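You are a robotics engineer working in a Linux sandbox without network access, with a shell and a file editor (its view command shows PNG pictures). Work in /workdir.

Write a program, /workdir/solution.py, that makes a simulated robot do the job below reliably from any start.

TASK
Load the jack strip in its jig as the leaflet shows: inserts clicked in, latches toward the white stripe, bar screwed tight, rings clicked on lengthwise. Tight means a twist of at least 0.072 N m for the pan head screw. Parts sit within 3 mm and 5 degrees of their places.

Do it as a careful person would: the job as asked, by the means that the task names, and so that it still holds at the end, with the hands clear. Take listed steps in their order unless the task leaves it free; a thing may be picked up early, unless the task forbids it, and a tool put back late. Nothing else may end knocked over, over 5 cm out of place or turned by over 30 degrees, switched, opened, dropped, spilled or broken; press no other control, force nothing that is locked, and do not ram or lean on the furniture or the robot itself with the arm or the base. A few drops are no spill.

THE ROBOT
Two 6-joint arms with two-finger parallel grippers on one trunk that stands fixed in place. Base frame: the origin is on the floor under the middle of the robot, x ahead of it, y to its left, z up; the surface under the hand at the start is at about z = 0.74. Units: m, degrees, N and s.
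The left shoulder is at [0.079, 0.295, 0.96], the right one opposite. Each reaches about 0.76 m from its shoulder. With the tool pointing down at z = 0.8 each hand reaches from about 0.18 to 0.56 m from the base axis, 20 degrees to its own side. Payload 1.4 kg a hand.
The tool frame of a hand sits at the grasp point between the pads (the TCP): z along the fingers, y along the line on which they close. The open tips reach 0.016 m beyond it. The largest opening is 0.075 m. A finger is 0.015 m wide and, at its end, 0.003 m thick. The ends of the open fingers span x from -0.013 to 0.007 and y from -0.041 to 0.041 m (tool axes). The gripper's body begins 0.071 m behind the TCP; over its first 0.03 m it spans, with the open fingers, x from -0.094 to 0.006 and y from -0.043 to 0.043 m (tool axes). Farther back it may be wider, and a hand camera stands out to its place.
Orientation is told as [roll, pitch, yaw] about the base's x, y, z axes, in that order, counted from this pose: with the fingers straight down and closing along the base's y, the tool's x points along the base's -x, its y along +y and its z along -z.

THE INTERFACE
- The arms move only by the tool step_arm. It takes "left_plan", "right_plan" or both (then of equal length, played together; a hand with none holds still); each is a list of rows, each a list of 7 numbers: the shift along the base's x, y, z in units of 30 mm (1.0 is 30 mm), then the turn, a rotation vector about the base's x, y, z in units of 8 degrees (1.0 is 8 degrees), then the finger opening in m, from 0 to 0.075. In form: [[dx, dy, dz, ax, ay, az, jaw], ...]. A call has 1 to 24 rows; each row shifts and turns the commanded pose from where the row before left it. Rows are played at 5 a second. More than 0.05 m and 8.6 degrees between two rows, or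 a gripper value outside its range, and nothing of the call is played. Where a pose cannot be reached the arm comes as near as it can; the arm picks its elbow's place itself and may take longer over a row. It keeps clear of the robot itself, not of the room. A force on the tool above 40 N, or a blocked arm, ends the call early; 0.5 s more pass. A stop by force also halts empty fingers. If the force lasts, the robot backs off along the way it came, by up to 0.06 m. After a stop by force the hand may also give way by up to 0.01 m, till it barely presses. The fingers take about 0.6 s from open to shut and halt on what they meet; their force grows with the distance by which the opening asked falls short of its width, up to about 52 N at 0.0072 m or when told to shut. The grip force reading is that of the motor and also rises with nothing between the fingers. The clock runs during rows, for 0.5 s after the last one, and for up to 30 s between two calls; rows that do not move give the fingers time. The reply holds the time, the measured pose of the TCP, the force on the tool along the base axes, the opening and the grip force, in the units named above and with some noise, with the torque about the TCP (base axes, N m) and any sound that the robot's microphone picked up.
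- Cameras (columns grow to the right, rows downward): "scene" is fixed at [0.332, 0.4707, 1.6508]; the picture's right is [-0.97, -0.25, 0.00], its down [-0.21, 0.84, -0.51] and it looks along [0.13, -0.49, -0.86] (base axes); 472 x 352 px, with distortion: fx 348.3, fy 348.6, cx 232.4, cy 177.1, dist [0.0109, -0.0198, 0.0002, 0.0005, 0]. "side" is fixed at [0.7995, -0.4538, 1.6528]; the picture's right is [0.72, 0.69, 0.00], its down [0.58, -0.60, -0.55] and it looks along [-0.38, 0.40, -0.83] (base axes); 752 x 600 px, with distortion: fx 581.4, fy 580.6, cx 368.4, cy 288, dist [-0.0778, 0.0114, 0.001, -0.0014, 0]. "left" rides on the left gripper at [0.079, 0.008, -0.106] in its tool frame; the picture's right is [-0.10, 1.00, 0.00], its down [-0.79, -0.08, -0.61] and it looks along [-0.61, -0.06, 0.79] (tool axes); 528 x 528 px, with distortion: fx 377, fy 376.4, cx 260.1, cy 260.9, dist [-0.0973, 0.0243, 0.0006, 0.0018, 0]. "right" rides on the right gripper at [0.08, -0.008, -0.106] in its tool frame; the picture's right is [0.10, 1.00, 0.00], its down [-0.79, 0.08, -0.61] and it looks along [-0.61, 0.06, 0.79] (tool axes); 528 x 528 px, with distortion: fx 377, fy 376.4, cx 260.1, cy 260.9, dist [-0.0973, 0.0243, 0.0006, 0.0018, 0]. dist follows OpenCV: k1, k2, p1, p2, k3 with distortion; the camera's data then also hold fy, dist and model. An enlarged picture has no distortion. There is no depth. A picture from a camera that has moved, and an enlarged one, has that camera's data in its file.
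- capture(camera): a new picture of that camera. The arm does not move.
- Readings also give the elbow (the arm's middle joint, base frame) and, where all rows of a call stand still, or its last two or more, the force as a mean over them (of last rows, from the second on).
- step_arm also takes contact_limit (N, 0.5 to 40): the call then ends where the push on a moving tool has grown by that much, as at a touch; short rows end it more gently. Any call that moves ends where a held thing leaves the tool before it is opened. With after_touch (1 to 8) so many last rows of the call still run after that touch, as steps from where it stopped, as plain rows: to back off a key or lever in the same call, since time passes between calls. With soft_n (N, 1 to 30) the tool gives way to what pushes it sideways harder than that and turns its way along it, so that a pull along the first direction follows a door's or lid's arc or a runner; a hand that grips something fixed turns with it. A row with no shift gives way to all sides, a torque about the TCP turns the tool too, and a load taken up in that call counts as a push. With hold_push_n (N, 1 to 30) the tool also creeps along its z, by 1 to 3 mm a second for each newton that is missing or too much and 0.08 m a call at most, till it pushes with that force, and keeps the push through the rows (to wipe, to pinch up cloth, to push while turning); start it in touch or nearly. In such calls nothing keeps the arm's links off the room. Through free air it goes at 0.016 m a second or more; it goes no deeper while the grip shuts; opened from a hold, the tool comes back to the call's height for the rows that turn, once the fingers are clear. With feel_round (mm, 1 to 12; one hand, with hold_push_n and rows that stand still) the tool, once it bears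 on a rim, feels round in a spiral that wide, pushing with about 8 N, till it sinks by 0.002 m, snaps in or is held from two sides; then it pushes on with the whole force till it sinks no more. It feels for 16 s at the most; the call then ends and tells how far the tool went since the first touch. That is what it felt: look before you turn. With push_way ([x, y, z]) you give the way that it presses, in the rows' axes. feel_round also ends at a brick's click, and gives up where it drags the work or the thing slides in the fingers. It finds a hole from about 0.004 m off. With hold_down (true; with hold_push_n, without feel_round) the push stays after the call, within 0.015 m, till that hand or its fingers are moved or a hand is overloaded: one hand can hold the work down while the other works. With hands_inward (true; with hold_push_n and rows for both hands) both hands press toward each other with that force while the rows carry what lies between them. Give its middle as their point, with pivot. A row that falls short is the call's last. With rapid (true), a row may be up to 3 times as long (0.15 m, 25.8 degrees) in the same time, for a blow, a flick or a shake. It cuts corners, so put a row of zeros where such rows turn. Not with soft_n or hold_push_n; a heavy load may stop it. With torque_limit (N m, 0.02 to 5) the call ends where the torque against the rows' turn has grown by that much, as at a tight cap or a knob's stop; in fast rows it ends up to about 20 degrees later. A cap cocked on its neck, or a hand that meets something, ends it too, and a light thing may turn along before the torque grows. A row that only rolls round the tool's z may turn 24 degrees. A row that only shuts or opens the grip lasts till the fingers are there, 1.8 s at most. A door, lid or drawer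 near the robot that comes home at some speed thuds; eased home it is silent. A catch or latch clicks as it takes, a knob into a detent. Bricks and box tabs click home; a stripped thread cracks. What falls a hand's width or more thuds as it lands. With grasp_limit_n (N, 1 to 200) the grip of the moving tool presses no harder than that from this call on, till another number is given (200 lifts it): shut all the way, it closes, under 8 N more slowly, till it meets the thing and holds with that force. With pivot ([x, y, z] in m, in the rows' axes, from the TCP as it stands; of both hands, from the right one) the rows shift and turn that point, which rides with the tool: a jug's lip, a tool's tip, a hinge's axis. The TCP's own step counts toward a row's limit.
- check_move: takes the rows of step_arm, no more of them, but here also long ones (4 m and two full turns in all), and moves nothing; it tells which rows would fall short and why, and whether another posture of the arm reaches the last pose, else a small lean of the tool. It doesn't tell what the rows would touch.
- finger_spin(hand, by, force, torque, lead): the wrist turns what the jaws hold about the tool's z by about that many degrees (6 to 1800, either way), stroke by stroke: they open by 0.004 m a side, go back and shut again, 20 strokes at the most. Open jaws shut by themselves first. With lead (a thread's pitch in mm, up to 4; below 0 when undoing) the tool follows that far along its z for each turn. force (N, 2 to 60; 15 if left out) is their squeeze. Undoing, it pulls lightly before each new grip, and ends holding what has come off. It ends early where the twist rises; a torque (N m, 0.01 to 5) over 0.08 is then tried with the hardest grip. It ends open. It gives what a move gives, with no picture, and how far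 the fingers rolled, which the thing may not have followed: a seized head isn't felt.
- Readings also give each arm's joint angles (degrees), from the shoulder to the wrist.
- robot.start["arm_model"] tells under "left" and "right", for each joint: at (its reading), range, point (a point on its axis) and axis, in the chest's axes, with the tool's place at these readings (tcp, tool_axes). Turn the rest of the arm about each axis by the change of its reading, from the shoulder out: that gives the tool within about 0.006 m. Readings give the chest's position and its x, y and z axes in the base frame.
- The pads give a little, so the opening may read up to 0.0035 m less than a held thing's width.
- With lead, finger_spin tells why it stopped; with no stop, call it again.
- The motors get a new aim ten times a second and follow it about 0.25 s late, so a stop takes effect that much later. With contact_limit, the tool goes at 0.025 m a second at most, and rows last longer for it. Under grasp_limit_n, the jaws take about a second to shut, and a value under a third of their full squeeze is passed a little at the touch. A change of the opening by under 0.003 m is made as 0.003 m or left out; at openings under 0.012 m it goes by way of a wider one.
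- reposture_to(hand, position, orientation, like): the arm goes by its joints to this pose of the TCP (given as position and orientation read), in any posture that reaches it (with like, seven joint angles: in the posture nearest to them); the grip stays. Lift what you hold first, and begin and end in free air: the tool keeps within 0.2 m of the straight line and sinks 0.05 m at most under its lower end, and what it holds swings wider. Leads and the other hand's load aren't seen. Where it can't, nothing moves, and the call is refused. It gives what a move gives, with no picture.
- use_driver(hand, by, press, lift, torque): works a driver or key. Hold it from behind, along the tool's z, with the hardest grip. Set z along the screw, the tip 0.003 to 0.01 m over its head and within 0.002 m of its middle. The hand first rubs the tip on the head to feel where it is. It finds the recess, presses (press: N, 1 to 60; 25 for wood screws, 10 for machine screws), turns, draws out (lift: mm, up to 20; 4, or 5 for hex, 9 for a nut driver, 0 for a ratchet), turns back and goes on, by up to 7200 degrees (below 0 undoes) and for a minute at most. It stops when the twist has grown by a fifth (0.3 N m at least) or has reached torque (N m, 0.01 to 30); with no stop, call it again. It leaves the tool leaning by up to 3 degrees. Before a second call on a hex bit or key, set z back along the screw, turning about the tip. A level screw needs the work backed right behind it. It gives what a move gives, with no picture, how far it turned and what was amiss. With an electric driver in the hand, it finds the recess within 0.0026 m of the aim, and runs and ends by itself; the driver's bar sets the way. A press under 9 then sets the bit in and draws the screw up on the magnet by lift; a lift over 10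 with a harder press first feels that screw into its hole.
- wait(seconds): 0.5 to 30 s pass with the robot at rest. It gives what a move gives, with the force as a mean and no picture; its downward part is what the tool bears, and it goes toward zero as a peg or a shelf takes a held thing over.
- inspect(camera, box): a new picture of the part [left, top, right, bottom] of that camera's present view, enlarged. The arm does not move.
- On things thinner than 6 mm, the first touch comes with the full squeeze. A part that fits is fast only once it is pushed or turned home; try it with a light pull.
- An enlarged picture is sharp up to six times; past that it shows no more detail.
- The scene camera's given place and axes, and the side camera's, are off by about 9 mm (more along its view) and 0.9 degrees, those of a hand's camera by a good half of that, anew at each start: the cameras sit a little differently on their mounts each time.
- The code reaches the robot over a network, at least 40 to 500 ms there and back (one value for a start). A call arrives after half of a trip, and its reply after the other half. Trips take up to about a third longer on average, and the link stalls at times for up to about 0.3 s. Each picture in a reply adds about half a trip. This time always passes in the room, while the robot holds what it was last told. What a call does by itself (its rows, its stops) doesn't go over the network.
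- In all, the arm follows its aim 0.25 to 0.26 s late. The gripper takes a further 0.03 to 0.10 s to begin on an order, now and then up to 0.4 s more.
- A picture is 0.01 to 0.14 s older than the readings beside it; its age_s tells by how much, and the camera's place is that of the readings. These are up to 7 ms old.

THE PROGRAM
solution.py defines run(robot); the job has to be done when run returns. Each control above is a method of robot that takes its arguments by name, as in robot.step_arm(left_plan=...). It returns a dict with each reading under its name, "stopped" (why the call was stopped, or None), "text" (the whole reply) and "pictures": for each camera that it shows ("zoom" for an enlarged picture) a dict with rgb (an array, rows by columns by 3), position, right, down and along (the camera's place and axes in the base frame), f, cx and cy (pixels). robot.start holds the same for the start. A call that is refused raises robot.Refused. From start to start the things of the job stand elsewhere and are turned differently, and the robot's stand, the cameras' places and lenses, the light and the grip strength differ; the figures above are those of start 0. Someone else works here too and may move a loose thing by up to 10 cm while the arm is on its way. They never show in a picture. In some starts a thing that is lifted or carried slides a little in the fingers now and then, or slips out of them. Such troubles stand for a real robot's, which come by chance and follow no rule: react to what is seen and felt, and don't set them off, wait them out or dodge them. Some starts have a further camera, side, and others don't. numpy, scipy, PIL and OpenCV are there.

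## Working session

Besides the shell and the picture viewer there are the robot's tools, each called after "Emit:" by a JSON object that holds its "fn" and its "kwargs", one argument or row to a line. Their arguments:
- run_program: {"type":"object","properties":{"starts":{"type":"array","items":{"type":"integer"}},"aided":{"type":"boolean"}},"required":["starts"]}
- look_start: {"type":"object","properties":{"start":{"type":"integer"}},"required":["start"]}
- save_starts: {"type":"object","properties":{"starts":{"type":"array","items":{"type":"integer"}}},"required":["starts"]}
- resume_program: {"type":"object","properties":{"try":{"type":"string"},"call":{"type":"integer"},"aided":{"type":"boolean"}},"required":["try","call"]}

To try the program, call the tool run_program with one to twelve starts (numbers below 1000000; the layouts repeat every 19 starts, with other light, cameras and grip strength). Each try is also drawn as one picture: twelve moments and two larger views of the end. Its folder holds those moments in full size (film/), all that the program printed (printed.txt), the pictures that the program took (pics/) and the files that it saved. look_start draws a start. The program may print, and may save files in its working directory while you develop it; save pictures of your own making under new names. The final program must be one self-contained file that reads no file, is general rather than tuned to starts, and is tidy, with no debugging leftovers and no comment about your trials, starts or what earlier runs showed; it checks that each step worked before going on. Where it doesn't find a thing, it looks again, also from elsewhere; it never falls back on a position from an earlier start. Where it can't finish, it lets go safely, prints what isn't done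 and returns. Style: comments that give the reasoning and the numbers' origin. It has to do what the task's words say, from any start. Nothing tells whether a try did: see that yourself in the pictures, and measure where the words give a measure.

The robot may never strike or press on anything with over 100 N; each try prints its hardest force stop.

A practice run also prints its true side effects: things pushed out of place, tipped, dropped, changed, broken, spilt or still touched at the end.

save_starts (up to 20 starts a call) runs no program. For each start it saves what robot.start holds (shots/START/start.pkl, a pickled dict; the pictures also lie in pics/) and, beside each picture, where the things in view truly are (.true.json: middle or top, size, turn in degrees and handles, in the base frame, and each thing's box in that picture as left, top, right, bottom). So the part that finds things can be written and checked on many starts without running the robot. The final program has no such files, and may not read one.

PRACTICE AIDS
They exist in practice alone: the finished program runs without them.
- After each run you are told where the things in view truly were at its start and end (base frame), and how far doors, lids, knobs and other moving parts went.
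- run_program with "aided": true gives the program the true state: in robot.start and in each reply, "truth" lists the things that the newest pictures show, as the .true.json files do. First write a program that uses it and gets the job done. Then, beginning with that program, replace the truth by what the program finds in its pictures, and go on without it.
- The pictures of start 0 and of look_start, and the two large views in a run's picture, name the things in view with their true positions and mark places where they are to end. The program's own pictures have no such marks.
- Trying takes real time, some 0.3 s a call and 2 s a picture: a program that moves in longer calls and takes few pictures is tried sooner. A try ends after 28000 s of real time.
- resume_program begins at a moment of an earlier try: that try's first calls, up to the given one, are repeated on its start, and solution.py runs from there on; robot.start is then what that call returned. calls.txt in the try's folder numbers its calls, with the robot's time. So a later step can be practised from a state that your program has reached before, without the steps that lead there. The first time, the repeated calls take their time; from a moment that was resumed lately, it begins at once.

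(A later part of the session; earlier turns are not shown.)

```bash
cd /workdir && cat src/40_vision.py src/45_colours.py src/50_arm.py
```

```text
# ---------------------------------------------------------------------------
# Fitting shapes to pictures by their edges
# ---------------------------------------------------------------------------

def tones(rgb):
    """Log brightness and two log colour ratios: differences in them survive a change of light."""
    r, g, b = np.moveaxis(np.log(np.asarray(rgb, np.float32) + 20), -1, 0)   # 20 tames dark grain
    return np.stack([(r + g + b) / 3, r - g, (r + g) / 2 - b], -1).astype(np.float32)


PAINT_TONES = tones(list(COLOURS.values()))


class Picture:
    """A picture without distortion, its camera's frame, and the (shape, frame) of what blocks its view."""

    def __init__(self, data, camera, blinds=()):
        self.rgb, self.f = data["rgb"], data["f"]
        self.centre = np.array([data["cx"], data["cy"]])
        self.size = np.array(self.rgb.shape[1::-1])
        self.tones = tones(cv2.GaussianBlur(self.rgb.astype(np.float32), (0, 0), 0.7))
        self.camera, self.eye, self.blinds = camera, camera[:3, 3], list(blinds)

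    def pixels(self, points):
        seen = carry(inverse(self.camera), points)
        return seen[..., :2] / np.maximum(seen[..., 2:], 1e-3) * self.f + self.centre

    def holds(self, pixels):
        return (pixels > 3).all(-1) & (pixels < self.size - 4).all(-1)

    def rays(self, pixels):
        flat = (np.asarray(pixels, float) - self.centre) / self.f
        return unit(np.concatenate([flat, np.ones_like(flat[..., :1])], -1)) @ self.camera[:3, :3].T

    def places(self, pixels, height):
        """Where the rays through pixels cross a level plane."""
        rays = self.rays(pixels)
        return self.eye + rays * (height - self.eye[2]) / np.minimum(rays[..., 2:], -1e-3)

    def sample(self, pixels):
        return cv2.remap(self.tones, pixels.astype(np.float32), None, cv2.INTER_LINEAR,
                         borderMode=cv2.BORDER_REPLICATE)


def cast_all(things, origin, rays):
    """Distance, paint and normal where rays first meet any of the (shape, frame) things."""
    distance, paint, normal = np.full(len(rays), 9.0), np.zeros(len(rays), int), np.zeros((len(rays), 3))
    for shape, frame in things:
        d, p, n = shape.cast(carry(inverse(frame), origin), rays @ frame[:3, :3])
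        first = d < distance
        distance[first], paint[first], normal[first] = d[first], p[first], n[first]
    return distance, paint, normal


class Outline:
    """Points on those edges of a shape that a picture should show, given what else is in view."""

    def __init__(self, picture, shape, frame, others=(), spacing=5.0):
        ends = picture.pixels(carry(frame, shape.edges))
        counts = np.minimum(np.linalg.norm(ends[:, 1] - ends[:, 0], axis=1) / spacing + 0.6, 600).astype(int)
        edge = np.repeat(np.arange(len(counts)), counts)
        share = (np.arange(len(edge)) - (np.cumsum(counts) - counts)[edge] + 0.5) / counts[edge]
        points = shape.edges[edge, 0] + share[:, None] * (shape.edges[edge, 1] - shape.edges[edge, 0])
        seen = carry(frame, points)
        pixels = picture.pixels(seen)
        inside = picture.holds(pixels)
        edge, points, seen, pixels = edge[inside], points[inside], seen[inside], pixels[inside]
        ahead = seen + 1e-4 * unit(shape.edges[edge, 1] - shape.edges[edge, 0]) @ frame[:3, :3].T
        across = unit(picture.pixels(ahead) - pixels)[:, ::-1] * (1, -1)
        # One ray at the point tells whether it is hidden, one to each side what meets there.
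        rays = picture.rays(np.vstack([pixels, pixels - 0.4 * across, pixels + 0.4 * across]))
        distance, paint, normal = cast_all([(shape, frame), *others, *picture.blinds], picture.eye, rays)
        distance, paint, normal = distance.reshape(3, -1), paint.reshape(3, -1), normal.reshape(3, -1, 3)
        border = paint[1] != paint[2]
        crease = (normal[1] * normal[2]).sum(1) < 0.8
        keep = (distance[0] > np.linalg.norm(seen - picture.eye, axis=1) - 0.1 * MM) & (border | crease)
        keep &= (paint != PAINTS.index("unknown")).all(0)
        self.points, self.pixels, self.across = points[keep], pixels[keep], across[keep]
        self.border = border[keep]
        self.edge = edge[keep]  #DEV
        self.change = unit(PAINT_TONES[paint[2, keep]] - PAINT_TONES[paint[1, keep]])

    def evidence(self, slopes):
        """From 0 to 1: how much colour slopes across the outline (points x places x 3) look like it."""
        strength = np.linalg.norm(slopes, axis=-1)
        agreement = np.einsum("npc,nc->np", slopes, self.change) / (strength + 1e-6)
        # A crease shows only as the light happens to fall, so it counts less than a change of colour.
        weight = np.where(self.border[:, None], np.clip(0.25 + 1.25 * agreement, 0, 1),
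                          0.5 * (slopes[..., 0] / (strength + 1e-6)) ** 2)
        return weight * strength / (strength + 0.12)

    def profiles(self, picture, reach):
        """Offsets in pixels across the outline, and the evidence for an edge at each."""
        offsets = np.arange(-reach - 1, reach + 1.01, 0.5)
        line = self.pixels[:, None] + offsets[:, None] * self.across[:, None]
        along = (self.across[:, ::-1] * (1, -1))[:, None]
        values = sum(picture.sample(line + k * along) for k in (-1.5, 0, 1.5)) / 3
        slopes = values[:, 4:] - values[:, :-4]
        # Only the crest of a slope is an edge: without this a strong edge would be several pixels wide.
        strength = np.linalg.norm(slopes, axis=-1)
        crest = strength / (cv2.dilate(strength, np.ones((1, 7), np.uint8)) + 1e-6)
        return offsets[2:-2], self.evidence(slopes) * crest ** 6


class Fit:
    """The frame near a guess at which a shape's edges lie on those of a picture.

    loose holds the guess's standard deviations along and about the world's axes, or is their
    covariance. score is the mean evidence on the colour borders, weight the inverse covariance
    that the picture alone gives.
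    """

    def __init__(self, picture, shape, guess, loose, others=(), reaches=(10, 4), start=None):
        self.frame = guess if start is None else start
        self.score, self.count, self.weight = 0.0, 0, np.zeros((6, 6))
        for reach in reaches:
            self.outline = Outline(picture, shape, self.frame, others)
            if self.outline.border.sum() < 8:
                self.score = 0.0
                return
            self._settle(picture, guess, np.linalg.inv(loose if loose.ndim == 2 else np.diag(loose ** 2)), reach)

    def _settle(self, picture, guess, prior, reach):
        outline = self.outline
        offsets, evidence = outline.profiles(picture, reach)
        # Each point is drawn to the edges near it; "near" narrows from round to round.
        for width in np.geomspace(reach / 2, 0.7, 12):
            now = ((picture.pixels(carry(self.frame, outline.points)) - outline.pixels) * outline.across).sum(1)
            nearness = np.exp(-0.5 * ((offsets - now[:, None]) / width) ** 2)
            pull = evidence ** 2 * nearness
            total = pull.sum(1) + 1e-9
            miss = pull @ offsets / total - now
            trust = total / (total + 0.3)
            seen = carry(inverse(picture.camera) @ self.frame, outline.points)
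            slope = np.c_[outline.across, -(outline.across * seen[:, :2]).sum(1) / seen[:, 2]]
            slope = slope * (picture.f / seen[:, 2:]) @ picture.camera[:3, :3].T
            jacobian = np.c_[slope, np.cross(outline.points @ self.frame[:3, :3].T, slope)]
            # Neighbouring points err together, so each counts as if it were good to 3 widths only.
            weighted = jacobian.T * trust / (3 * width) ** 2
            self.weight = weighted @ jacobian
            step = np.linalg.solve(self.weight + prior, weighted @ miss + prior @ gap(guess, self.frame))
            self.frame = stepped(self.frame, step)
        self.support = (evidence * np.exp(-0.5 * ((offsets - now[:, None]) / 1.2) ** 2)).max(1)
        self.score = self.support[outline.border].mean()
        self.count = int(outline.border.sum())


def slide(picture, shape, guess, reach, others=()):
    """The guess moved across the line of sight, by up to reach pixels, to where it matches best."""
    outline = Outline(picture, shape, guess, others, spacing=8.0)
    chosen = np.flatnonzero(outline.border)
    if len(chosen) < 8:
        return guess, 0.0
    chosen = chosen[np.linspace(0, len(chosen) - 1, min(len(chosen), 250)).astype(int)]
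    outline.border, outline.change = outline.border[chosen], outline.change[chosen]
    stride = max(1.5, reach / 16)
    steps = np.arange(-(reach // stride), reach // stride + 1) * stride
    moves = np.array(list(itertools.product(steps, steps)))
    soft = cv2.GaussianBlur(picture.tones, (0, 0), 0.5 * stride)
    places = outline.pixels[chosen, None] + moves
    side = stride * outline.across[chosen, None]
    before, after = (cv2.remap(soft, (places + k * side).astype(np.float32), None, cv2.INTER_LINEAR,
                               borderMode=cv2.BORDER_REPLICATE) for k in (-1, 1))
    scores = outline.evidence(after - before).mean(0)
    middle = outline.pixels[chosen].mean(0)
    old, new = picture.rays([middle, middle + moves[scores.argmax()]])
    distance = np.linalg.norm(carry(guess, outline.points[chosen].mean(0)) - picture.eye)
    return shift(*(new - old) * distance) @ guess, scores.max()


# Range of hue in degrees and least saturation of each paint once the light is evened out.
HUES = {"red": (-15, 14, 0.45), "orange": (17, 29, 0.55), "wood": (30, 41, 0.35), "yellow": (43, 60, 0.6),
        "green": (122, 150, 0.4), "blue": (200, 240, 0.4)}


def paint_masks(picture, table_colour):
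    """Which pixels show which paint. The table serves as the reference for brightness and colour cast."""
    even = cv2.GaussianBlur(picture.rgb.astype(np.float32), (0, 0), 1) * COLOURS["table"] / table_colour
    hue, saturation, value = np.moveaxis(cv2.cvtColor(even.astype(np.float32), cv2.COLOR_RGB2HSV), -1, 0)
    lit = value > 35
    masks = {paint: ((hue - low) % 360 < high - low) & (saturation > least) & lit
             for paint, (low, high, least) in HUES.items()}
    masks["table"] = (abs(hue - 110) < 30) & (saturation > 0.09) & (saturation < 0.32) & lit
    masks["white"] = masks["steel"] = (saturation < 0.22) & ~masks["table"] & (value > 75)
    return masks


def blobs(picture, mask, height):
    """Middle, length, width (mm) and heading (degrees) of each patch of a mask, taken to lie at a height."""
    mask = cv2.morphologyEx(mask.astype(np.uint8), cv2.MORPH_OPEN, np.ones((3, 3)))
    mask = cv2.morphologyEx(mask, cv2.MORPH_CLOSE, np.ones((7, 7)))
    for contour in cv2.findContours(mask, cv2.RETR_EXTERNAL, cv2.CHAIN_APPROX_SIMPLE)[0]:
        rim = picture.places(contour[:, 0], height)[:, :2] / MM
        middle, sides, angle = cv2.minAreaRect(rim.astype(np.float32))
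        yield np.r_[np.array(middle) * MM, height], max(sides), min(sides), angle + 90 * (sides[0] < sides[1])


def silhouette(picture, things, margin):
    """The pixels that (shape, frame) things cover, widened by margin pixels."""
    mask = np.zeros(picture.rgb.shape[:2], np.uint8)
    for shape, frame in things:
        for piece in shape.pieces:
            corners = np.clip(picture.pixels(carry(frame, piece.points)), -9999, 9999)
            cv2.fillConvexPoly(mask, cv2.convexHull(corners.round().astype(np.int32)), 1)
    return cv2.dilate(mask, np.ones((2 * margin + 1,) * 2)) > 0


def best_fit(picture, shape, guesses, reach, loose, others=(), tries=3):
    """The best fit near any of several rough guesses, each up to reach pixels off."""
    slid = sorted((slide(picture, shape, guess, reach, others) for guess in guesses), key=lambda pair: -pair[1])
    fits = [Fit(picture, shape, slide(picture, shape, guess, 16, others)[0], loose, others, (16, 8, 4))
            for guess, _ in slid[:tries]]
    return max(fits, key=lambda fit: fit.score)


# ---------------------------------------------------------------------------
# The arms. The world's frame is the strip's: each arm learns from pictures of
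# the strip where it stands and how far its readings are off.
# ---------------------------------------------------------------------------

TABLE = -28 * MM                # the jig holds the plate this far above the table
TABLE_IN_BASE = 0.74            # from the robot's description
JOINTS = [0, 1, 3, 4, 5, 6]     # the third of the seven angles belongs to no joint
ROW_UNITS = spread(30, 8)


class Trouble(Exception):
    """A step did not work."""


def squared(frame):
    """A frame whose axes were given with few digits, made square again."""
    return pose(turn(turn_vector(frame[:3, :3])), frame[:3, 3])


def camera_frame(data):
    return squared(pose(np.array([data["right"], data["down"], data["along"]]).T, data["position"]))


class Chain:
    """An arm's joints as the robot describes them. Works on stacks of postures and frames."""

    def __init__(self, start, side):
        model = start["arm_model"][side]
        chest = pose(np.array(start["chest axes"]).T, start["chest position"])
        self.zero = np.radians(model["at"])[JOINTS]
        self.limits = np.radians(model["range"])[JOINTS].T
        self.limits[0, 2] = np.radians(20)   # the robot will not stretch its elbow any further
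        self.tool = squared(chest @ pose(np.array(model["tool_axes"]).T, model["tcp"]))
        self.points = carry(chest, model["point"])[JOINTS]
        self.axes = unit(np.array(model["axis"])[JOINTS] @ chest[:3, :3].T)
        self.twists = np.zeros((6, 4, 4))
        self.twists[:, :3, :3] = np.cross(np.eye(3), self.axes[:, None])
        self.twists[:, :3, 3] = np.cross(self.points, self.axes)

    def forward(self, angles):
        """The tool's frames and their Jacobians."""
        frames, axes, points = np.tile(np.eye(4), (len(angles), 1, 1)), [], []
        for twist, axis, point, angle in zip(self.twists, self.axes, self.points, (angles - self.zero).T):
            axes.append(frames[:, :3, :3] @ axis)
            points.append(frames[:, :3, :3] @ point + frames[:, :3, 3])
            angle = angle[:, None, None]
            frames = frames @ (np.eye(4) + np.sin(angle) * twist + (1 - np.cos(angle)) * (twist @ twist))
        frames = frames @ self.tool
        columns = np.concatenate([np.cross(axes, frames[:, :3, 3] - np.array(points)), axes], -1)
        return frames, np.moveaxis(columns, 0, -1)

    def solve(self, goals):
        """The postures nearest to the goals, whatever the joints' limits, and whether they reach them."""
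        angles = np.tile(np.radians([0.0, 30, 80, 60, 90, 0]), (len(goals), 1))   # hand down, elbow up
        scale = np.array([1, 1, 1, 0.2, 0.2, 0.2])   # a radian counts as the hand's length
        open_ = np.arange(len(goals))
        for _ in range(22):
            if not len(open_):
                break
            frames, jacobians = self.forward(angles[open_])
            misses, jacobians = gap(goals[open_], frames) * scale, jacobians * scale[:, None]
            flipped = np.swapaxes(jacobians, 1, 2)
            steps = np.linalg.solve(flipped @ jacobians + 1e-5 * np.eye(6), flipped @ misses[..., None])[..., 0]
            angles[open_] += steps * np.minimum(1, 0.5 / (np.abs(steps).max(1, keepdims=True) + 1e-12))
            angles[:, 2] = np.maximum(angles[:, 2], self.limits[0, 2])
            open_ = open_[np.linalg.norm(misses, axis=1) > 0.03 * MM]
        return angles, ~np.isin(np.arange(len(goals)), open_)


class Arm:
    # What is unknown about an arm, with the spread that each part was seen to have: the
    # strip's pose in the base frame, the zeros of the joints, and the camera's seat on the hand.
    DOUBTS = np.r_[spread((1000, 1000, 10), (0.4, 0.4, 1000)),
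                   np.radians([0.5, 0.5, 0.5, 4, 2, 3]), spread(5, 0.4)]

    def __init__(self, robot, side):
        self.robot, self.side = robot, side
        self.outward = 1 if side == "left" else -1
        self.chain = Chain(robot.start, side)
        self._note(robot.start)
        self.command, self.jaw = self.reading, WIDE_OPEN
        self.lens = robot.start["pictures"][side]
        self.given_mount = inverse(self.reading) @ camera_frame(self.lens)
        self.sightings, self.finger_sighting = [], None
        self.expected = np.r_[0, 0, TABLE_IN_BASE - TABLE, np.zeros(15)]
        self._assume(self.expected)

    # --- where the hand truly is

    def _assume(self, errors):
        self.errors = errors
        self.stand = inverse(stepped(pose(turn(errors[5] * Z)), np.r_[errors[:5], 0]))
        self.offsets = errors[6:12]
        self.mount = stepped(self.given_mount, errors[12:])

    def _angles(self, read_frame):
        return self.chain.solve(read_frame[None])[0][0]

    def placed(self, angles):
        """The true tool frames for postures as the motors read them."""
        return self.stand @ self.chain.forward(angles + self.offsets)[0]

    def postures(self, frames):
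        """Motor angles for true tool frames, and the degrees left to the nearest limit (below 0: no way)."""
        angles, reached = self.chain.solve(inverse(self.stand) @ np.array(frames))
        angles = angles - self.offsets
        slack = np.minimum(angles - self.chain.limits[0], self.chain.limits[1] - angles).min(1)
        return angles, np.where(reached, np.degrees(slack), -90)

    @property
    def tool(self):
        return self.placed(self._angles(self.reading)[None])[0]

    @property
    def aim(self):
        """Where the tool would be if the soft joints followed their command exactly."""
        return self.placed(self._angles(self.command)[None])[0]

    def learn_fingers(self, picture, fit):
        self.finger_sighting = inverse(picture.camera) @ fit.frame
        self._calibrate()

    def learn_strip(self, picture, fit):
        # Play in the joints leaves about 0.7 mm and 0.13 degrees that no calibration explains.
        covariance = np.linalg.inv(fit.weight + np.eye(6)) + np.diag(spread(0.7, 0.13) ** 2)
        self.sightings.append((self._angles(self.reading), inverse(picture.camera) @ fit.frame,
                               np.linalg.inv(np.linalg.cholesky(covariance))))
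        if len(self.sightings) == 1:
            strip = inverse(self.stand) @ fit.frame
            self.errors = np.r_[strip[:3, 3], 0, 0, np.arctan2(strip[1, 0], strip[0, 0]), self.errors[6:]]
        self._calibrate()

    def _calibrate(self):
        def misses(errors):
            self._assume(errors)
            parts = [(errors - self.expected) / self.DOUBTS]
            if self.finger_sighting is not None:   # the fingers are fitted to about 0.3 mm
                parts.append((self.mount @ self.finger_sighting)[:3, 3] / (0.3 * MM))
            if self.sightings:
                angles, strips, scales = map(np.array, zip(*self.sightings))
                parts.append(scales @ gap(self.placed(angles) @ self.mount @ strips, np.eye(4))[..., None])
            return np.concatenate([part.ravel() for part in parts])

        self._assume(least_squares(misses, self.errors, loss="soft_l1", f_scale=2, max_nfev=40).x)
        log('calib', self.side, len(self.sightings), self.errors[:6] * U, np.degrees(self.offsets), self.errors[12:] * U, 'worst', np.abs(misses(self.errors)).max().round(1))  #DEV

    # --- moving

    def _note(self, reply):
        rotation = Rotation.from_euler("xyz", reply[f"{self.side}_orientation"], degrees=True).as_matrix()
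        self.reading = pose(rotation @ FINGERS_DOWN, reply[f"{self.side}_position"])
        self.opening = reply[f"{self.side}_opening"]
        self.force = np.array(reply[f"{self.side}_contact_force"])
        self.reply = reply

    def play(self, angles, jaw=None, pace=40, rest=0, **options):
        """Moves through postures, at most pace mm a row. Tells whether it got to the end."""
        self.jaw = self.jaw if jaw is None else float(np.clip(jaw, 0, WIDE_OPEN))
        rows = []
        for frame in self.chain.forward(np.clip(angles, *self.chain.limits))[0]:
            step = gap(frame, self.command)
            count = int(max(np.linalg.norm(step[:3]) / (pace * MM), np.linalg.norm(step[3:] / ROW_UNITS[3:]))) + 1
            rows += [[*(step / count / ROW_UNITS).tolist(), self.jaw]] * count
            self.command = frame
        rows += [[0.0] * 6 + [self.jaw]] * rest
        self.heard = ""
        for first in range(0, len(rows), 24):
            self._note(self.robot.step_arm(**{f"{self.side}_plan": rows[first:first + 24]}, **options))
            self.heard += self.reply["text"]
            trace(self, len(rows), options)  #DEV
            if self.reply["stopped"] or "out of reach" in self.reply["text"]:
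                self.command = self.reading   # a call that ends early leaves the command where the tool is
                return False
        return True

    def move(self, frame, **options):
        """Aims the tool at a true frame, along a straight line."""
        return self.play(self.postures([frame])[0], **options)

    def grip(self, jaw, **options):
        self.move(self.aim, jaw=jaw, **options)

    # --- looking

    def look(self, point=None, width=None, past_fingers=True):
        """A picture about width metres wide at a point, or of the whole view."""
        box = [0, 0, *(np.array(self.lens["rgb"].shape[1::-1]) - 1)]
        if point is not None:
            seen = carry(inverse(self.tool @ self.mount), point)
            flat = seen[:2] / seen[2]
            flat *= 1 + self.lens["dist"][0] * min(flat @ flat, 1)
            half = np.clip(width / seen[2] * self.lens["f"], box[2] / 6, box[2]) / 2   # sharp up to six times
            middle = np.clip(flat * self.lens["f"] + (self.lens["cx"], self.lens["cy"]), half, np.array(box[2:]) - half)
            box = [*(middle - half), *(middle + half)]
        data = self.robot.inspect(camera=self.side, box=[int(round(edge)) for edge in box])["pictures"]["zoom"]
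        self.reading = camera_frame(data) @ inverse(self.given_mount)   # the arm may have crept since
        tool = self.tool
        blinds = [(make_hand(self.opening), tool)] if past_fingers else []
        return numbered(self, data, Picture(data, tool @ self.mount, blinds))  #DEV
        return Picture(data, tool @ self.mount, blinds)
```

```bash
cd /workdir && cat src/60_ground.py src/70_bench.py; cat dev/w.py dev/e5.py dev/cal5.py build.py ed.py
```

```text
# ---------------------------------------------------------------------------
# Room to move: a map of how high things stand
# ---------------------------------------------------------------------------

class Thing:
    def __init__(self, kind, frame):
        self.kind, self.shape, self.frame = kind, SHAPES[kind], frame
        self.sure = 0.0       # evidence that an insert's latch is on the side that its frame says
        self.done = False

    def __iter__(self):
        return iter((self.shape, self.frame))

    @property
    def middle(self):
        return carry(self.frame, (self.shape.points.min(0) + self.shape.points.max(0)) / 2)


class Ground:
    """The height of what stands on the bench, in cells of a millimetre."""

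    CORNER, CELLS = np.array([-0.35, -0.6]), (650, 1200)

    def __init__(self, things, clutter=None):
        self.heights = np.full(self.CELLS, TABLE, np.float32)
        if clutter is not None:
            self.heights[clutter] += 32 * MM   # as thick as a screwdriver's handle
        pieces = [carry(frame, piece.points) for shape, frame in things for piece in shape.pieces]
        known = np.full(self.CELLS, TABLE, np.float32)
        for corners in sorted(pieces, key=lambda corners: corners[:, 2].max()):
            cv2.fillConvexPoly(known, cv2.convexHull(np.stack(self.cells(corners)[::-1], -1)), corners[:, 2].max())
        self.heights = np.maximum(self.heights, known)
        self.widened = {}

    @classmethod
    def cells(cls, points):
        cells = np.clip(((points[..., :2] - cls.CORNER) / MM).round(), 0, np.array(cls.CELLS) - 1).astype(np.int32)
        return cells[..., 0], cells[..., 1]

    def within(self, margin):
        """The greatest height within margin millimetres of each cell."""
        if margin not in self.widened:
            disc = cv2.getStructuringElement(cv2.MORPH_ELLIPSE, (2 * margin + 1,) * 2)
            self.widened[margin] = cv2.dilate(self.heights, disc)
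        return self.widened[margin]

    def room(self, frames, points, margins):
        """For each margin (mm) and frame: how far the points, carried by it, stay above what is near."""
        frames = np.asarray(frames, np.float32)
        carried = points.astype(np.float32) @ np.swapaxes(frames[:, :3, :3], 1, 2) + frames[:, None, :3, 3]
        cells = self.cells(carried)
        return np.array([(carried[..., 2] - self.within(margin)[cells]).min(1) for margin in margins])


def hand_cloud(arm, *openings):
    """Points on the fingers at these openings, on the gripper's body and on the camera."""
    points = [Shape([Piece(block((-94, 6), (-45, 45), (-101, -50)), "black")]).cloud(12 * MM),
              carry(arm.mount, block((-15, 15), (-15, 15), (-25, 5)) * MM)]
    for opening in openings:
        pieces = finger_pieces(opening, "black")
        points += [Shape(pieces[:2]).cloud(2.5 * MM), Shape(pieces[2:]).cloud(6 * MM)]
    points = np.vstack(points)
    return points[np.unique((points / MM / 1.5).round(), axis=0, return_index=True)[1]]


def facing(yaw, tilt):
    """The tool's frame at orientation [0, tilt, yaw]. A tilt below 0 lowers the camera."""
    return spin(Z, yaw) @ spin(Y, tilt) @ pose(FINGERS_DOWN)


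# ---------------------------------------------------------------------------
# The bench: getting about, calibrating and finding things
# ---------------------------------------------------------------------------

GOOD = 0.42     # right fits score 0.5 to 0.75, wrong ones up to 0.35


def on_table(mm, degrees):
    """How loose a thing at rest is: it may be shifted and turned, but its height and tilt are known."""
    return spread((mm, mm, 2), (0.5, 0.5, degrees))


def resting(kind):
    """The frames in which a thing can rest with its middle over the origin, the usual one first."""
    turns = [np.eye(4), spin(X, 90), spin(X, -90), spin(Y, 90), spin(Y, -90), spin(X, 180)]
    turns = {"bar": [np.eye(4), spin(Y, 90), spin(Y, 180)], "holder": turns[:1], "ring": turns[1::2],
             "screw": [spin(X, 79), spin(X, 180)]}.get(kind, turns)   # a screw lies on its head's rim and its tip
    frames = []
    for frame in turns:
        corners = carry(frame, SHAPES[kind].points)
        middle = (corners.min(0) + corners.max(0)) / 2
        frames.append(shift(-middle[0], -middle[1], TABLE - corners[:, 2].min()) @ frame)
    return frames


class Bench:
    def __init__(self, robot):
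        self.arms = [Arm(robot, side) for side in ("left", "right")]
        self.strip = Thing("strip", np.eye(4))
        self.things = [self.strip]
        self.clutter = None       # cells of the ground that hold something unknown, or were never seen
        self.table_colour = {}
        self.busy = None          # the arm that is over the bench; the other one waits at its side
        self.held, self.hold = None, None    # the thing in the busy hand, and its frame in the tool's

    def others(self, *things):
        return [thing for thing in self.things if thing not in things]

    def ground(self, *without):
        return Ground(self.others(self.held, *without), self.clutter)

    # --- getting about

    def park(self, arm):
        self.travel(arm, arm.stand @ shift(0.22, 0.45 * arm.outward, 0.95) @ facing(30 * arm.outward, 0))
        self.busy = None

    def travel(self, arm, goal, jaw=None):
        """Up, across by the joints (a straight line could leave the arm's reach), and down to a frame."""
        if self.busy not in (None, arm):
            self.park(self.busy)
        self.busy = arm
        points, ground = hand_cloud(arm, arm.opening, arm.opening if jaw is None else jaw), self.ground()
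        if self.held:
            points = np.vstack([points, carry(self.hold, self.held.shape.cloud(5 * MM))])
        ends = np.array([arm.aim, goal])
        for height in ends[:, 2, 3].min() + np.arange(0, 0.2, 0.01):
            tops = ends.copy()
            tops[:, 2, 3] = np.maximum(ends[:, 2, 3], height)
            first, second = arm.postures(tops)[0]
            count = int(np.degrees(np.abs(second - first).max()) / 5) + 2
            eased = (1 - np.cos(np.linspace(0, np.pi, count + 1)))[:, None] / 2
            way = arm.placed(np.linspace(first, second, 4 * count))
            if ground.room(way, points, [10]).min() > 10 * MM:
                break
        log('travel', arm.side, 'height', height * 1e3)  #DEV
        if not arm.play(np.vstack([first + eased * (second - first), arm.postures([goal])[0]]), jaw=jaw, rest=1):
            raise Trouble(f"the {arm.side} arm was stopped on its way")

    def vantage(self, arm, point, distance, yaw=None):
        """Goes where the camera sees a point from above, in the half of its view that the fingers leave free."""
        choices = list(itertools.product(range(-120, 121, 15), range(-40, 11, 10)))
        sight = carry(arm.mount, distance * unit(np.array([0, -0.33, 1])))
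        frames = [shift(*point) @ pose(arm.stand[:3, :3]) @ facing(*choice) @ shift(*-sight) for choice in choices]
        slack = arm.postures(frames)[1]
        yaws, tilts = np.transpose(choices)
        costs = abs(tilts) + (0.1 * abs(yaws) if yaw is None else abs(yaws - yaw)) + 1000 * (slack < 6)
        if costs.min() > 1000:
            return False
        self.travel(arm, frames[costs.argmin()])
        return True

    # --- calibrating

    def calibrate(self):
        for arm in self.arms:
            self.park(arm)
        for arm in self.arms:
            self.find_fingers(arm)
            self.find_strip(arm)
            # Turning the hand far both ways tells the wrist's errors from the camera's.
            for yaw, along, distance in ((-90, 0.02, 0.22), (-40, 0.0, 0.3), (30, 0.09, 0.22), (100, 0.06, 0.24)):
                point = along * arm.outward * Y
                if self.vantage(arm, point, distance, yaw * arm.outward):
                    self.sight_strip(arm, arm.look(point, 0.24), [np.eye(4)])
            if len(arm.sightings) < 3:
                raise Trouble(f"the {arm.side} camera can't make out the strip")

    def find_fingers(self, arm):
        """The fingers show how the camera sits on the hand. They stand out best against bare table."""
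        for x, y in ((0.3, 0.5), (0.3, 0.1), (0.45, 0.55)):
            self.travel(arm, arm.stand @ shift(x, y * arm.outward, 0.88) @ facing(0, 10), jaw=WIDE_OPEN)
            picture, tool = arm.look(arm.tool[:3, 3], 0.16, past_fingers=False), arm.tool
            guesses = [shift(*depth * MM * unit(tool[:3, 3] - picture.eye)) @ tool for depth in (-12, -6, 0, 6, 12)]
            fit = best_fit(picture, SHAPES["fingers"], guesses, 60, spread(6, 0.4))
            noted('fingers', picture, 'fingers', fit.frame, fit.score)  #DEV
            if fit.score > GOOD:
                return arm.learn_fingers(picture, fit)
        raise Trouble(f"the {arm.side} camera can't make out its fingers")

    def find_strip(self, arm):
        """The jig is the one big wooden thing on the bench."""
        for x, y in ((0.5, 0.0), (0.38, 0.0), (0.6, 0.0), (0.5, 0.2), (0.5, -0.1)):
            if not self.vantage(arm, carry(arm.stand, (x, y * arm.outward, TABLE_IN_BASE)), 0.38, 0):
                continue
            picture = arm.look()
            self.table_colour[arm] = np.median(picture.rgb[~silhouette(picture, picture.blinds, 10)], axis=0)
            wood = paint_masks(picture, self.table_colour[arm])["wood"]
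            for middle, length, _, heading in blobs(picture, wood, -15 * MM):
                guesses = [shift(*middle[:2]) @ spin(Z, heading + side) for side in (90, -90)]
                if length > 200 and self.sight_strip(arm, arm.look(middle, 0.32), guesses):
                    return
        raise Trouble("the strip is nowhere to be seen")

    def sight_strip(self, arm, picture, guesses):
        shape, loose = self.strip.shape, spread(20, 5)
        fit = best_fit(picture, shape, guesses, 40, loose)
        # A fit that is off by one port or by half a turn still looks fair, so those rivals get their chance.
        rivals = [fit.frame @ spin(Z, yaw) @ shift(y=ports * PITCH * MM)
                  for yaw in ((0,) if arm.sightings else (0, 180)) for ports in (-1, 0, 1)]
        fit = max((Fit(picture, shape, rival, loose, reaches=(12, 6, 3)) for rival in rivals), key=lambda fit: fit.score)
        noted('sight', picture, 'strip', fit.frame, fit.score)  #DEV
        if fit.score > 0.5:
            arm.learn_strip(picture, fit)
        return fit.score > 0.5

    # --- finding things

    def survey(self, enough=lambda: False):
        """Sweeps the bench from the front and then from the sides, till enough is found."""
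        views = []
        stations = [(x, 0.24, 0) for x in (0.32, 0.47, 0.62)] + [(0.47, 0.06, 90), (0.5, 0.4, 90), (0.5, 0.24, -90)]
        for arm in sorted(self.arms, key=lambda arm: arm is not self.busy):
            for x, y, yaw in stations:
                if self.vantage(arm, carry(arm.stand, (x, y * arm.outward, TABLE_IN_BASE)), 0.36, yaw * arm.outward):
                    views.append(self.scan(arm))
                    if enough():
                        return
        self.map_clutter(views)

    def scan(self, arm):
        """Looks closer at each patch of colour in view that no known thing accounts for."""
        picture = arm.look()
        masks = paint_masks(picture, self.table_colour[arm])
        log('scan p%d' % picture.number)  #DEV
        # kind, paint, and the shortest and longest patch (mm) that it can make
        wanted = [(colour, colour, 15, 60) for colour in ("blue", "red", "green", "yellow")]
        wanted += [("holder", "wood", 70, 130), ("bar", "steel", 150, 280), ("white", "white", 14, 45),
                   ("ring", "orange", 20, 50), ("screw", "steel", 6, 18)]
        for kind, paint, shortest, longest in wanted:
            fresh = masks[paint] & ~silhouette(picture, self.things + picture.blinds, 3)
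            for middle, length, _, heading in blobs(picture, fresh, TABLE + 10 * MM):
                missing = sum(thing.kind == kind for thing in self.things) < COUNTS[kind]
                near = np.linalg.norm(middle - picture.eye) < 0.5 and carry(inverse(arm.stand), middle)[0] < 0.76
                if missing and near and shortest < length < longest:
                    self.identify(arm, kind, middle, length, heading)
        return picture, masks["table"]

    def identify(self, arm, kind, middle, length, heading):
        size = np.ptp(SHAPES[kind].points, axis=0).max()
        picture = arm.look(middle, size + 0.07)
        if kind in ("bar", "holder"):   # the patch may be cut short at either end
            spare = (LENGTHS[kind] - length) / 2 * MM
            places = [spin(Z, heading + 90) @ shift(y=side * spare) for side in (-1, 0, 1)]
        else:
            places = [spin(Z, yaw) for yaw in range(0, 360, 15)]
        for rests in (resting(kind)[:1], resting(kind)[1:]):
            guesses = [shift(*middle[:2]) @ place @ rest for rest in rests for place in places]
            thing = guesses and self.adopt(arm, picture, kind, guesses, 12 * MM)
            if thing:
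                return self.read_holder(arm, picture, thing) if kind == "holder" else None

    def read_holder(self, arm, picture, holder):
        """A holder has two holes, 50 mm apart. Rings sit flat on it, screws stand 4.35 mm proud."""
        for hole in (holder.frame @ shift(y=y * MM) for y in (-25, 25)):
            if not self.adopt(arm, picture, "ring", [hole @ spin(Z, yaw) for yaw in (0, 90)], 4 * MM):
                self.adopt(arm, picture, "screw", [hole @ shift(z=4.35 * MM)], 4 * MM)

    def adopt(self, arm, picture, kind, guesses, reach):
        """Adds a thing to those known if it fits the picture near one of the guesses, in shape and colour."""
        thing = Thing(kind, guesses[0])
        pixels = reach * picture.f / np.linalg.norm(thing.middle - picture.eye)
        fit = best_fit(picture, thing.shape, guesses, pixels, on_table(4, 15), self.things)
        thing.frame = fit.frame
        shown = silhouette(picture, [thing], 0)
        whole = shown.sum()
        if kind not in ("ring", "screw"):
            shown &= ~silhouette(picture, self.things, 0)
        shown &= ~silhouette(picture, picture.blinds, 0)
        painted = (paint_masks(picture, self.table_colour[arm])[PAINTS[thing.shape.pieces[0].paint]] & shown).sum()
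        noted('adopt', picture, kind, fit.frame, fit.score, self.things, share=painted / (whole + 1))  #DEV
        if fit.score > GOOD and painted > 0.35 * whole:
            self.things.append(thing)
            self.check_latch(picture, thing)
            return thing

    def check_latch(self, picture, thing):
        """An insert's two ends differ only by the latch and two cut corners: weigh those edges."""
        if thing.kind not in INSERT_TOPS:
            return
        totals = []
        for frame in (thing.frame, thing.frame @ spin(Z, 180)):
            outline = Outline(picture, thing.shape, frame, self.others(thing), spacing=3)
            offsets, evidence = outline.profiles(picture, 4)
            support = (evidence * np.exp(-0.5 * (offsets / 1.5) ** 2)).max(1)
            totals.append((support - np.where(outline.border, 0.25, 0.08)).sum() / len(support) * 100)
        thing.sure += totals[0] - totals[1]
        noted('latch', picture, thing.kind, thing.frame, totals[0] - totals[1], self.others(thing))  #DEV
        if thing.sure < 0:
            thing.frame, thing.sure = thing.frame @ spin(Z, 180), -thing.sure

    def map_clutter(self, views):
        """A spot is free if, from anywhere, the table or a known thing shows behind a point 12 mm above it."""
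        cells = np.moveaxis(np.indices(Ground.CELLS), 0, -1)[::2, ::2] * MM + Ground.CORNER
        points = np.dstack([cells, np.full(cells.shape[:2], TABLE + 12 * MM)])
        free = np.zeros(cells.shape[:2], bool)
        for picture, table in views:
            clear = (table | silhouette(picture, self.things, 5)) & ~silhouette(picture, picture.blinds, 5)
            pixels = picture.pixels(points)
            inside = picture.holds(pixels)
            free[inside] |= clear[tuple(pixels[inside].round().astype(int).T[::-1])]
        clutter = cv2.morphologyEx((~free).astype(np.uint8), cv2.MORPH_OPEN, np.ones((3, 3)))
        self.clutter = np.kron(clutter, np.ones((2, 2))) > 0
        cv2.imwrite('ground.png', ((self.ground().heights[::-1, ::-1] - TABLE) * 4000 + 30).clip(0, 255).astype(np.uint8))  #DEV


import os;os.environ["OMP_NUM_THREADS"]="1";os.environ["OPENBLAS_NUM_THREADS"]="1"
import sys,glob
for f in sorted(glob.glob('/workdir/src/*.py')): exec(compile(open(f).read(),f,'exec'))
def start(s): return pickle.load(open(f'/workdir/shots/{s}/start.pkl','rb'))
def grid(ims,cols=2,out='/workdir/pics/m.png'):
    ims=list(ims)
    while len(ims)%cols: ims.append(np.zeros_like(ims[0]))
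    cv2.imwrite(out,np.vstack([np.hstack(ims[i:i+cols]) for i in range(0,len(ims),cols)]))
def overlay(pic,things,k=1,others=(),spacing=3,text='',gamma=.8):
    im=cv2.resize((255*(pic.rgb[:,:,::-1]/255)**gamma).astype(np.uint8),None,fx=k,fy=k,interpolation=cv2.INTER_CUBIC if k>1 else cv2.INTER_AREA)
    for i,(s,T) in enumerate(things):
        o=Outline(pic,s,T,[t for j,t in enumerate(things) if j!=i]+list(others),spacing=spacing/k)
        for p,b in zip(o.pixels,o.border):
            q=np.round((p+.5)*k-.5).astype(int); im[q[1],q[0]]=(255,0,255) if b else (255,255,0)
    im=np.ascontiguousarray(im[::-1,::-1]);cv2.putText(im,text,(3,14),0,.5,(0,255,255),1);return im
class Run:
    def __init__(s,name):
        s.dir=glob.glob(f'/workdir/runs/{name}')[0];s.D=pickle.load(open(s.dir+'/dev.pkl','rb'));s.fits=s.D['fits']
        s.files=sorted(glob.glob(s.dir+'/pics/*_zoom.png'),key=lambda f:int(os.path.basename(f).split('_')[0]))
        s.zooms=[i+1 for i,c in enumerate(s.D['calls']) if c[0]=='inspect']
    def rgb(s,call): return cv2.imread(s.files[s.zooms.index(call)])[:,:,::-1].copy()
    def pic(s,n,blind=True):
        p=s.D['pics'][n];q=Picture(dict(p['data'],rgb=s.rgb(p['call'])),p['camera'],[(make_hand(p['opening']),p['tool'])] if blind else []);q.number=n;q.tool=p['tool'];q.opening=p['opening'];return q
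    def draw(s,f,k=.7): return overlay(s.pic(f['pic'],f['kind']!='fingers'),[(SHAPES[f['kind']],f['frame'])],k,[(SHAPES[a],b) for a,b in f['others']],text='%s p%d %s %.2f'%(f['tag'],f['pic'],f['kind'],f['score']))
def run(robot):
    robot=Recorder(robot)
    try:
        b=Bench(robot);b.calibrate();b.survey()
        print(len(b.things),[(t.kind,*((t.middle[:2]+[.505,0])*1e3).round().tolist(),round(np.degrees(np.arctan2(t.frame[1,0],t.frame[0,0]))-90),round(t.sure,1)) for t in b.things[1:]].__repr__().replace('np.float64',''))
    finally: robot.save()
from w import *
class Rb: pass
A=[]
for s in(25,27,28):
    R=Run(f'008_start{s}');rb=Rb();rb.start=R.D['start']
    for h in('left','right'):
        a=Arm(rb,h);O=[o for o in R.D['wide'] if o['h']==h];sg=O[0]['sightings']
        q=np.array([x[0] for x in sg]+[o['q'] for o in O]);T=np.array([x[1] for x in sg]+[o['T'] for o in O]);ok=np.array([1]*len(sg)+[o['score']>.5 for o in O],bool)
        d=np.sign(np.diff(q,axis=0,prepend=q[:1]));d[len(sg)]=0
        a.q,a.T,a.d,a.fing,a.e0=q[ok],T[ok],d[ok],O[0]['fing'],O[0]['errors'];A.append(a)
        F,J=a.chain.forward(a.q);z=-J[:,2];hand=-(J[:,2]+np.cross(np.swapaxes(J[:,3:],1,2),(F[:,:3,:3]@[-.03,0,-.11])[:,None])[...,2])
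        a.L=np.c_[z[:,1]-z[:,2],z[:,2]-z[:,3],hand[:,3],hand[:,4]]  # upper arm, forearm, hand horizontal lengths
        print(h,len(a.q),a.L.mean(0),a.L.std(0))
G=dict(sag=[.2]*7,fing=[.003]*3,scale=[.01],back=[.003]*6,gain=[.03]*6)
def errs(a,x,g):
    a._assume(x[:18]);q=a.q.copy();T=a.T.copy()
    if 'sag' in g:
        s=g['sag'];q[:,1]+=a.L[:,:3]@s[:3];q[:,2]+=a.L[:,1:3]@s[3:5];q[:,3]+=a.L[:,2]*s[5];q[:,4]+=a.L[:,3]*s[6]
    if 'back' in g:q+=a.d*g['back']
    if 'gain' in g:q+=(a.q-a.q.mean(0))*g['gain']
    if 'scale' in g:T[:,:3,3]*=1+g['scale']
    return gap(a.placed(q)@a.mount@T,np.eye(4)),(a.mount@a.fing)[:3,3]-g.get('fing',0)
for mode in sys.argv[1:]:
    ms=[m for m in mode.split('+') if m in G];gs=np.concatenate([G[m] for m in ms]);D=Arm.DOUBTS.copy()
    if 'flat' in mode:D[3:5]=1e-4
    def parts(x): return x[:108].reshape(6,18),dict(zip(ms,np.split(x[108:],np.cumsum([len(G[m]) for m in ms]))))
    def f(x):
        X,g=parts(x);r=[x[108:]/gs]
        for a,y in zip(A,X):
            e,fg=errs(a,y,g);r+=[(e/spread(.8,.15)).ravel(),fg/.0004,(y-a.expected)/D]
        return np.concatenate(r)
    r=least_squares(f,np.r_[np.concatenate([a.e0 for a in A]),0*gs],loss='soft_l1',f_scale=2,max_nfev=12,x_scale='jac');X,g=parts(r.x)
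    print(mode,round(r.cost),{k:v*dict(fing=1e3,scale=100,gain=100).get(k,57.3) for k,v in g.items()},'rms',np.vstack([errs(a,y,g)[0] for a,y in zip(A,X)]).std(0)*U)
for a,y in zip(A,X):print(y[:6]*U,y[6:12]*57.3,y[12:]*U,errs(a,y,g)[1]*1e3,errs(a,y,g)[0].std(0)*U)
import sys,glob
# build.py [final | dev/eN.py]
a=sys.argv[1] if len(sys.argv)>1 else ''
t=''.join(open(f).read() for f in sorted(glob.glob('/workdir/src/*.py')))
if a=='final': t=''.join(l for l in t.splitlines(True) if not l.rstrip().endswith('#DEV'))
elif a: t+=open(a).read()
compile(t,'solution.py','exec');open('/workdir/solution.py','w').write(t);print(t.count('\n'),'lines')
def sub(f,a,b,n=1):
    import glob
    f=glob.glob('/workdir/src/%s*'%f)[0] if len(f)<4 else f
    s=open(f).read();assert a in s,('missing',a);assert n!=1 or s.count(a)==1,('multiple',a);open(f,'w').write(s.replace(a,b))
def between(f,a,b,new):
    import glob
    f=glob.glob('/workdir/src/%s*'%f)[0]
    s=open(f).read();i=s.index(a);j=s.index(b,i+1) if b else len(s);open(f,'w').write(s[:i]+new+s[j:])
```

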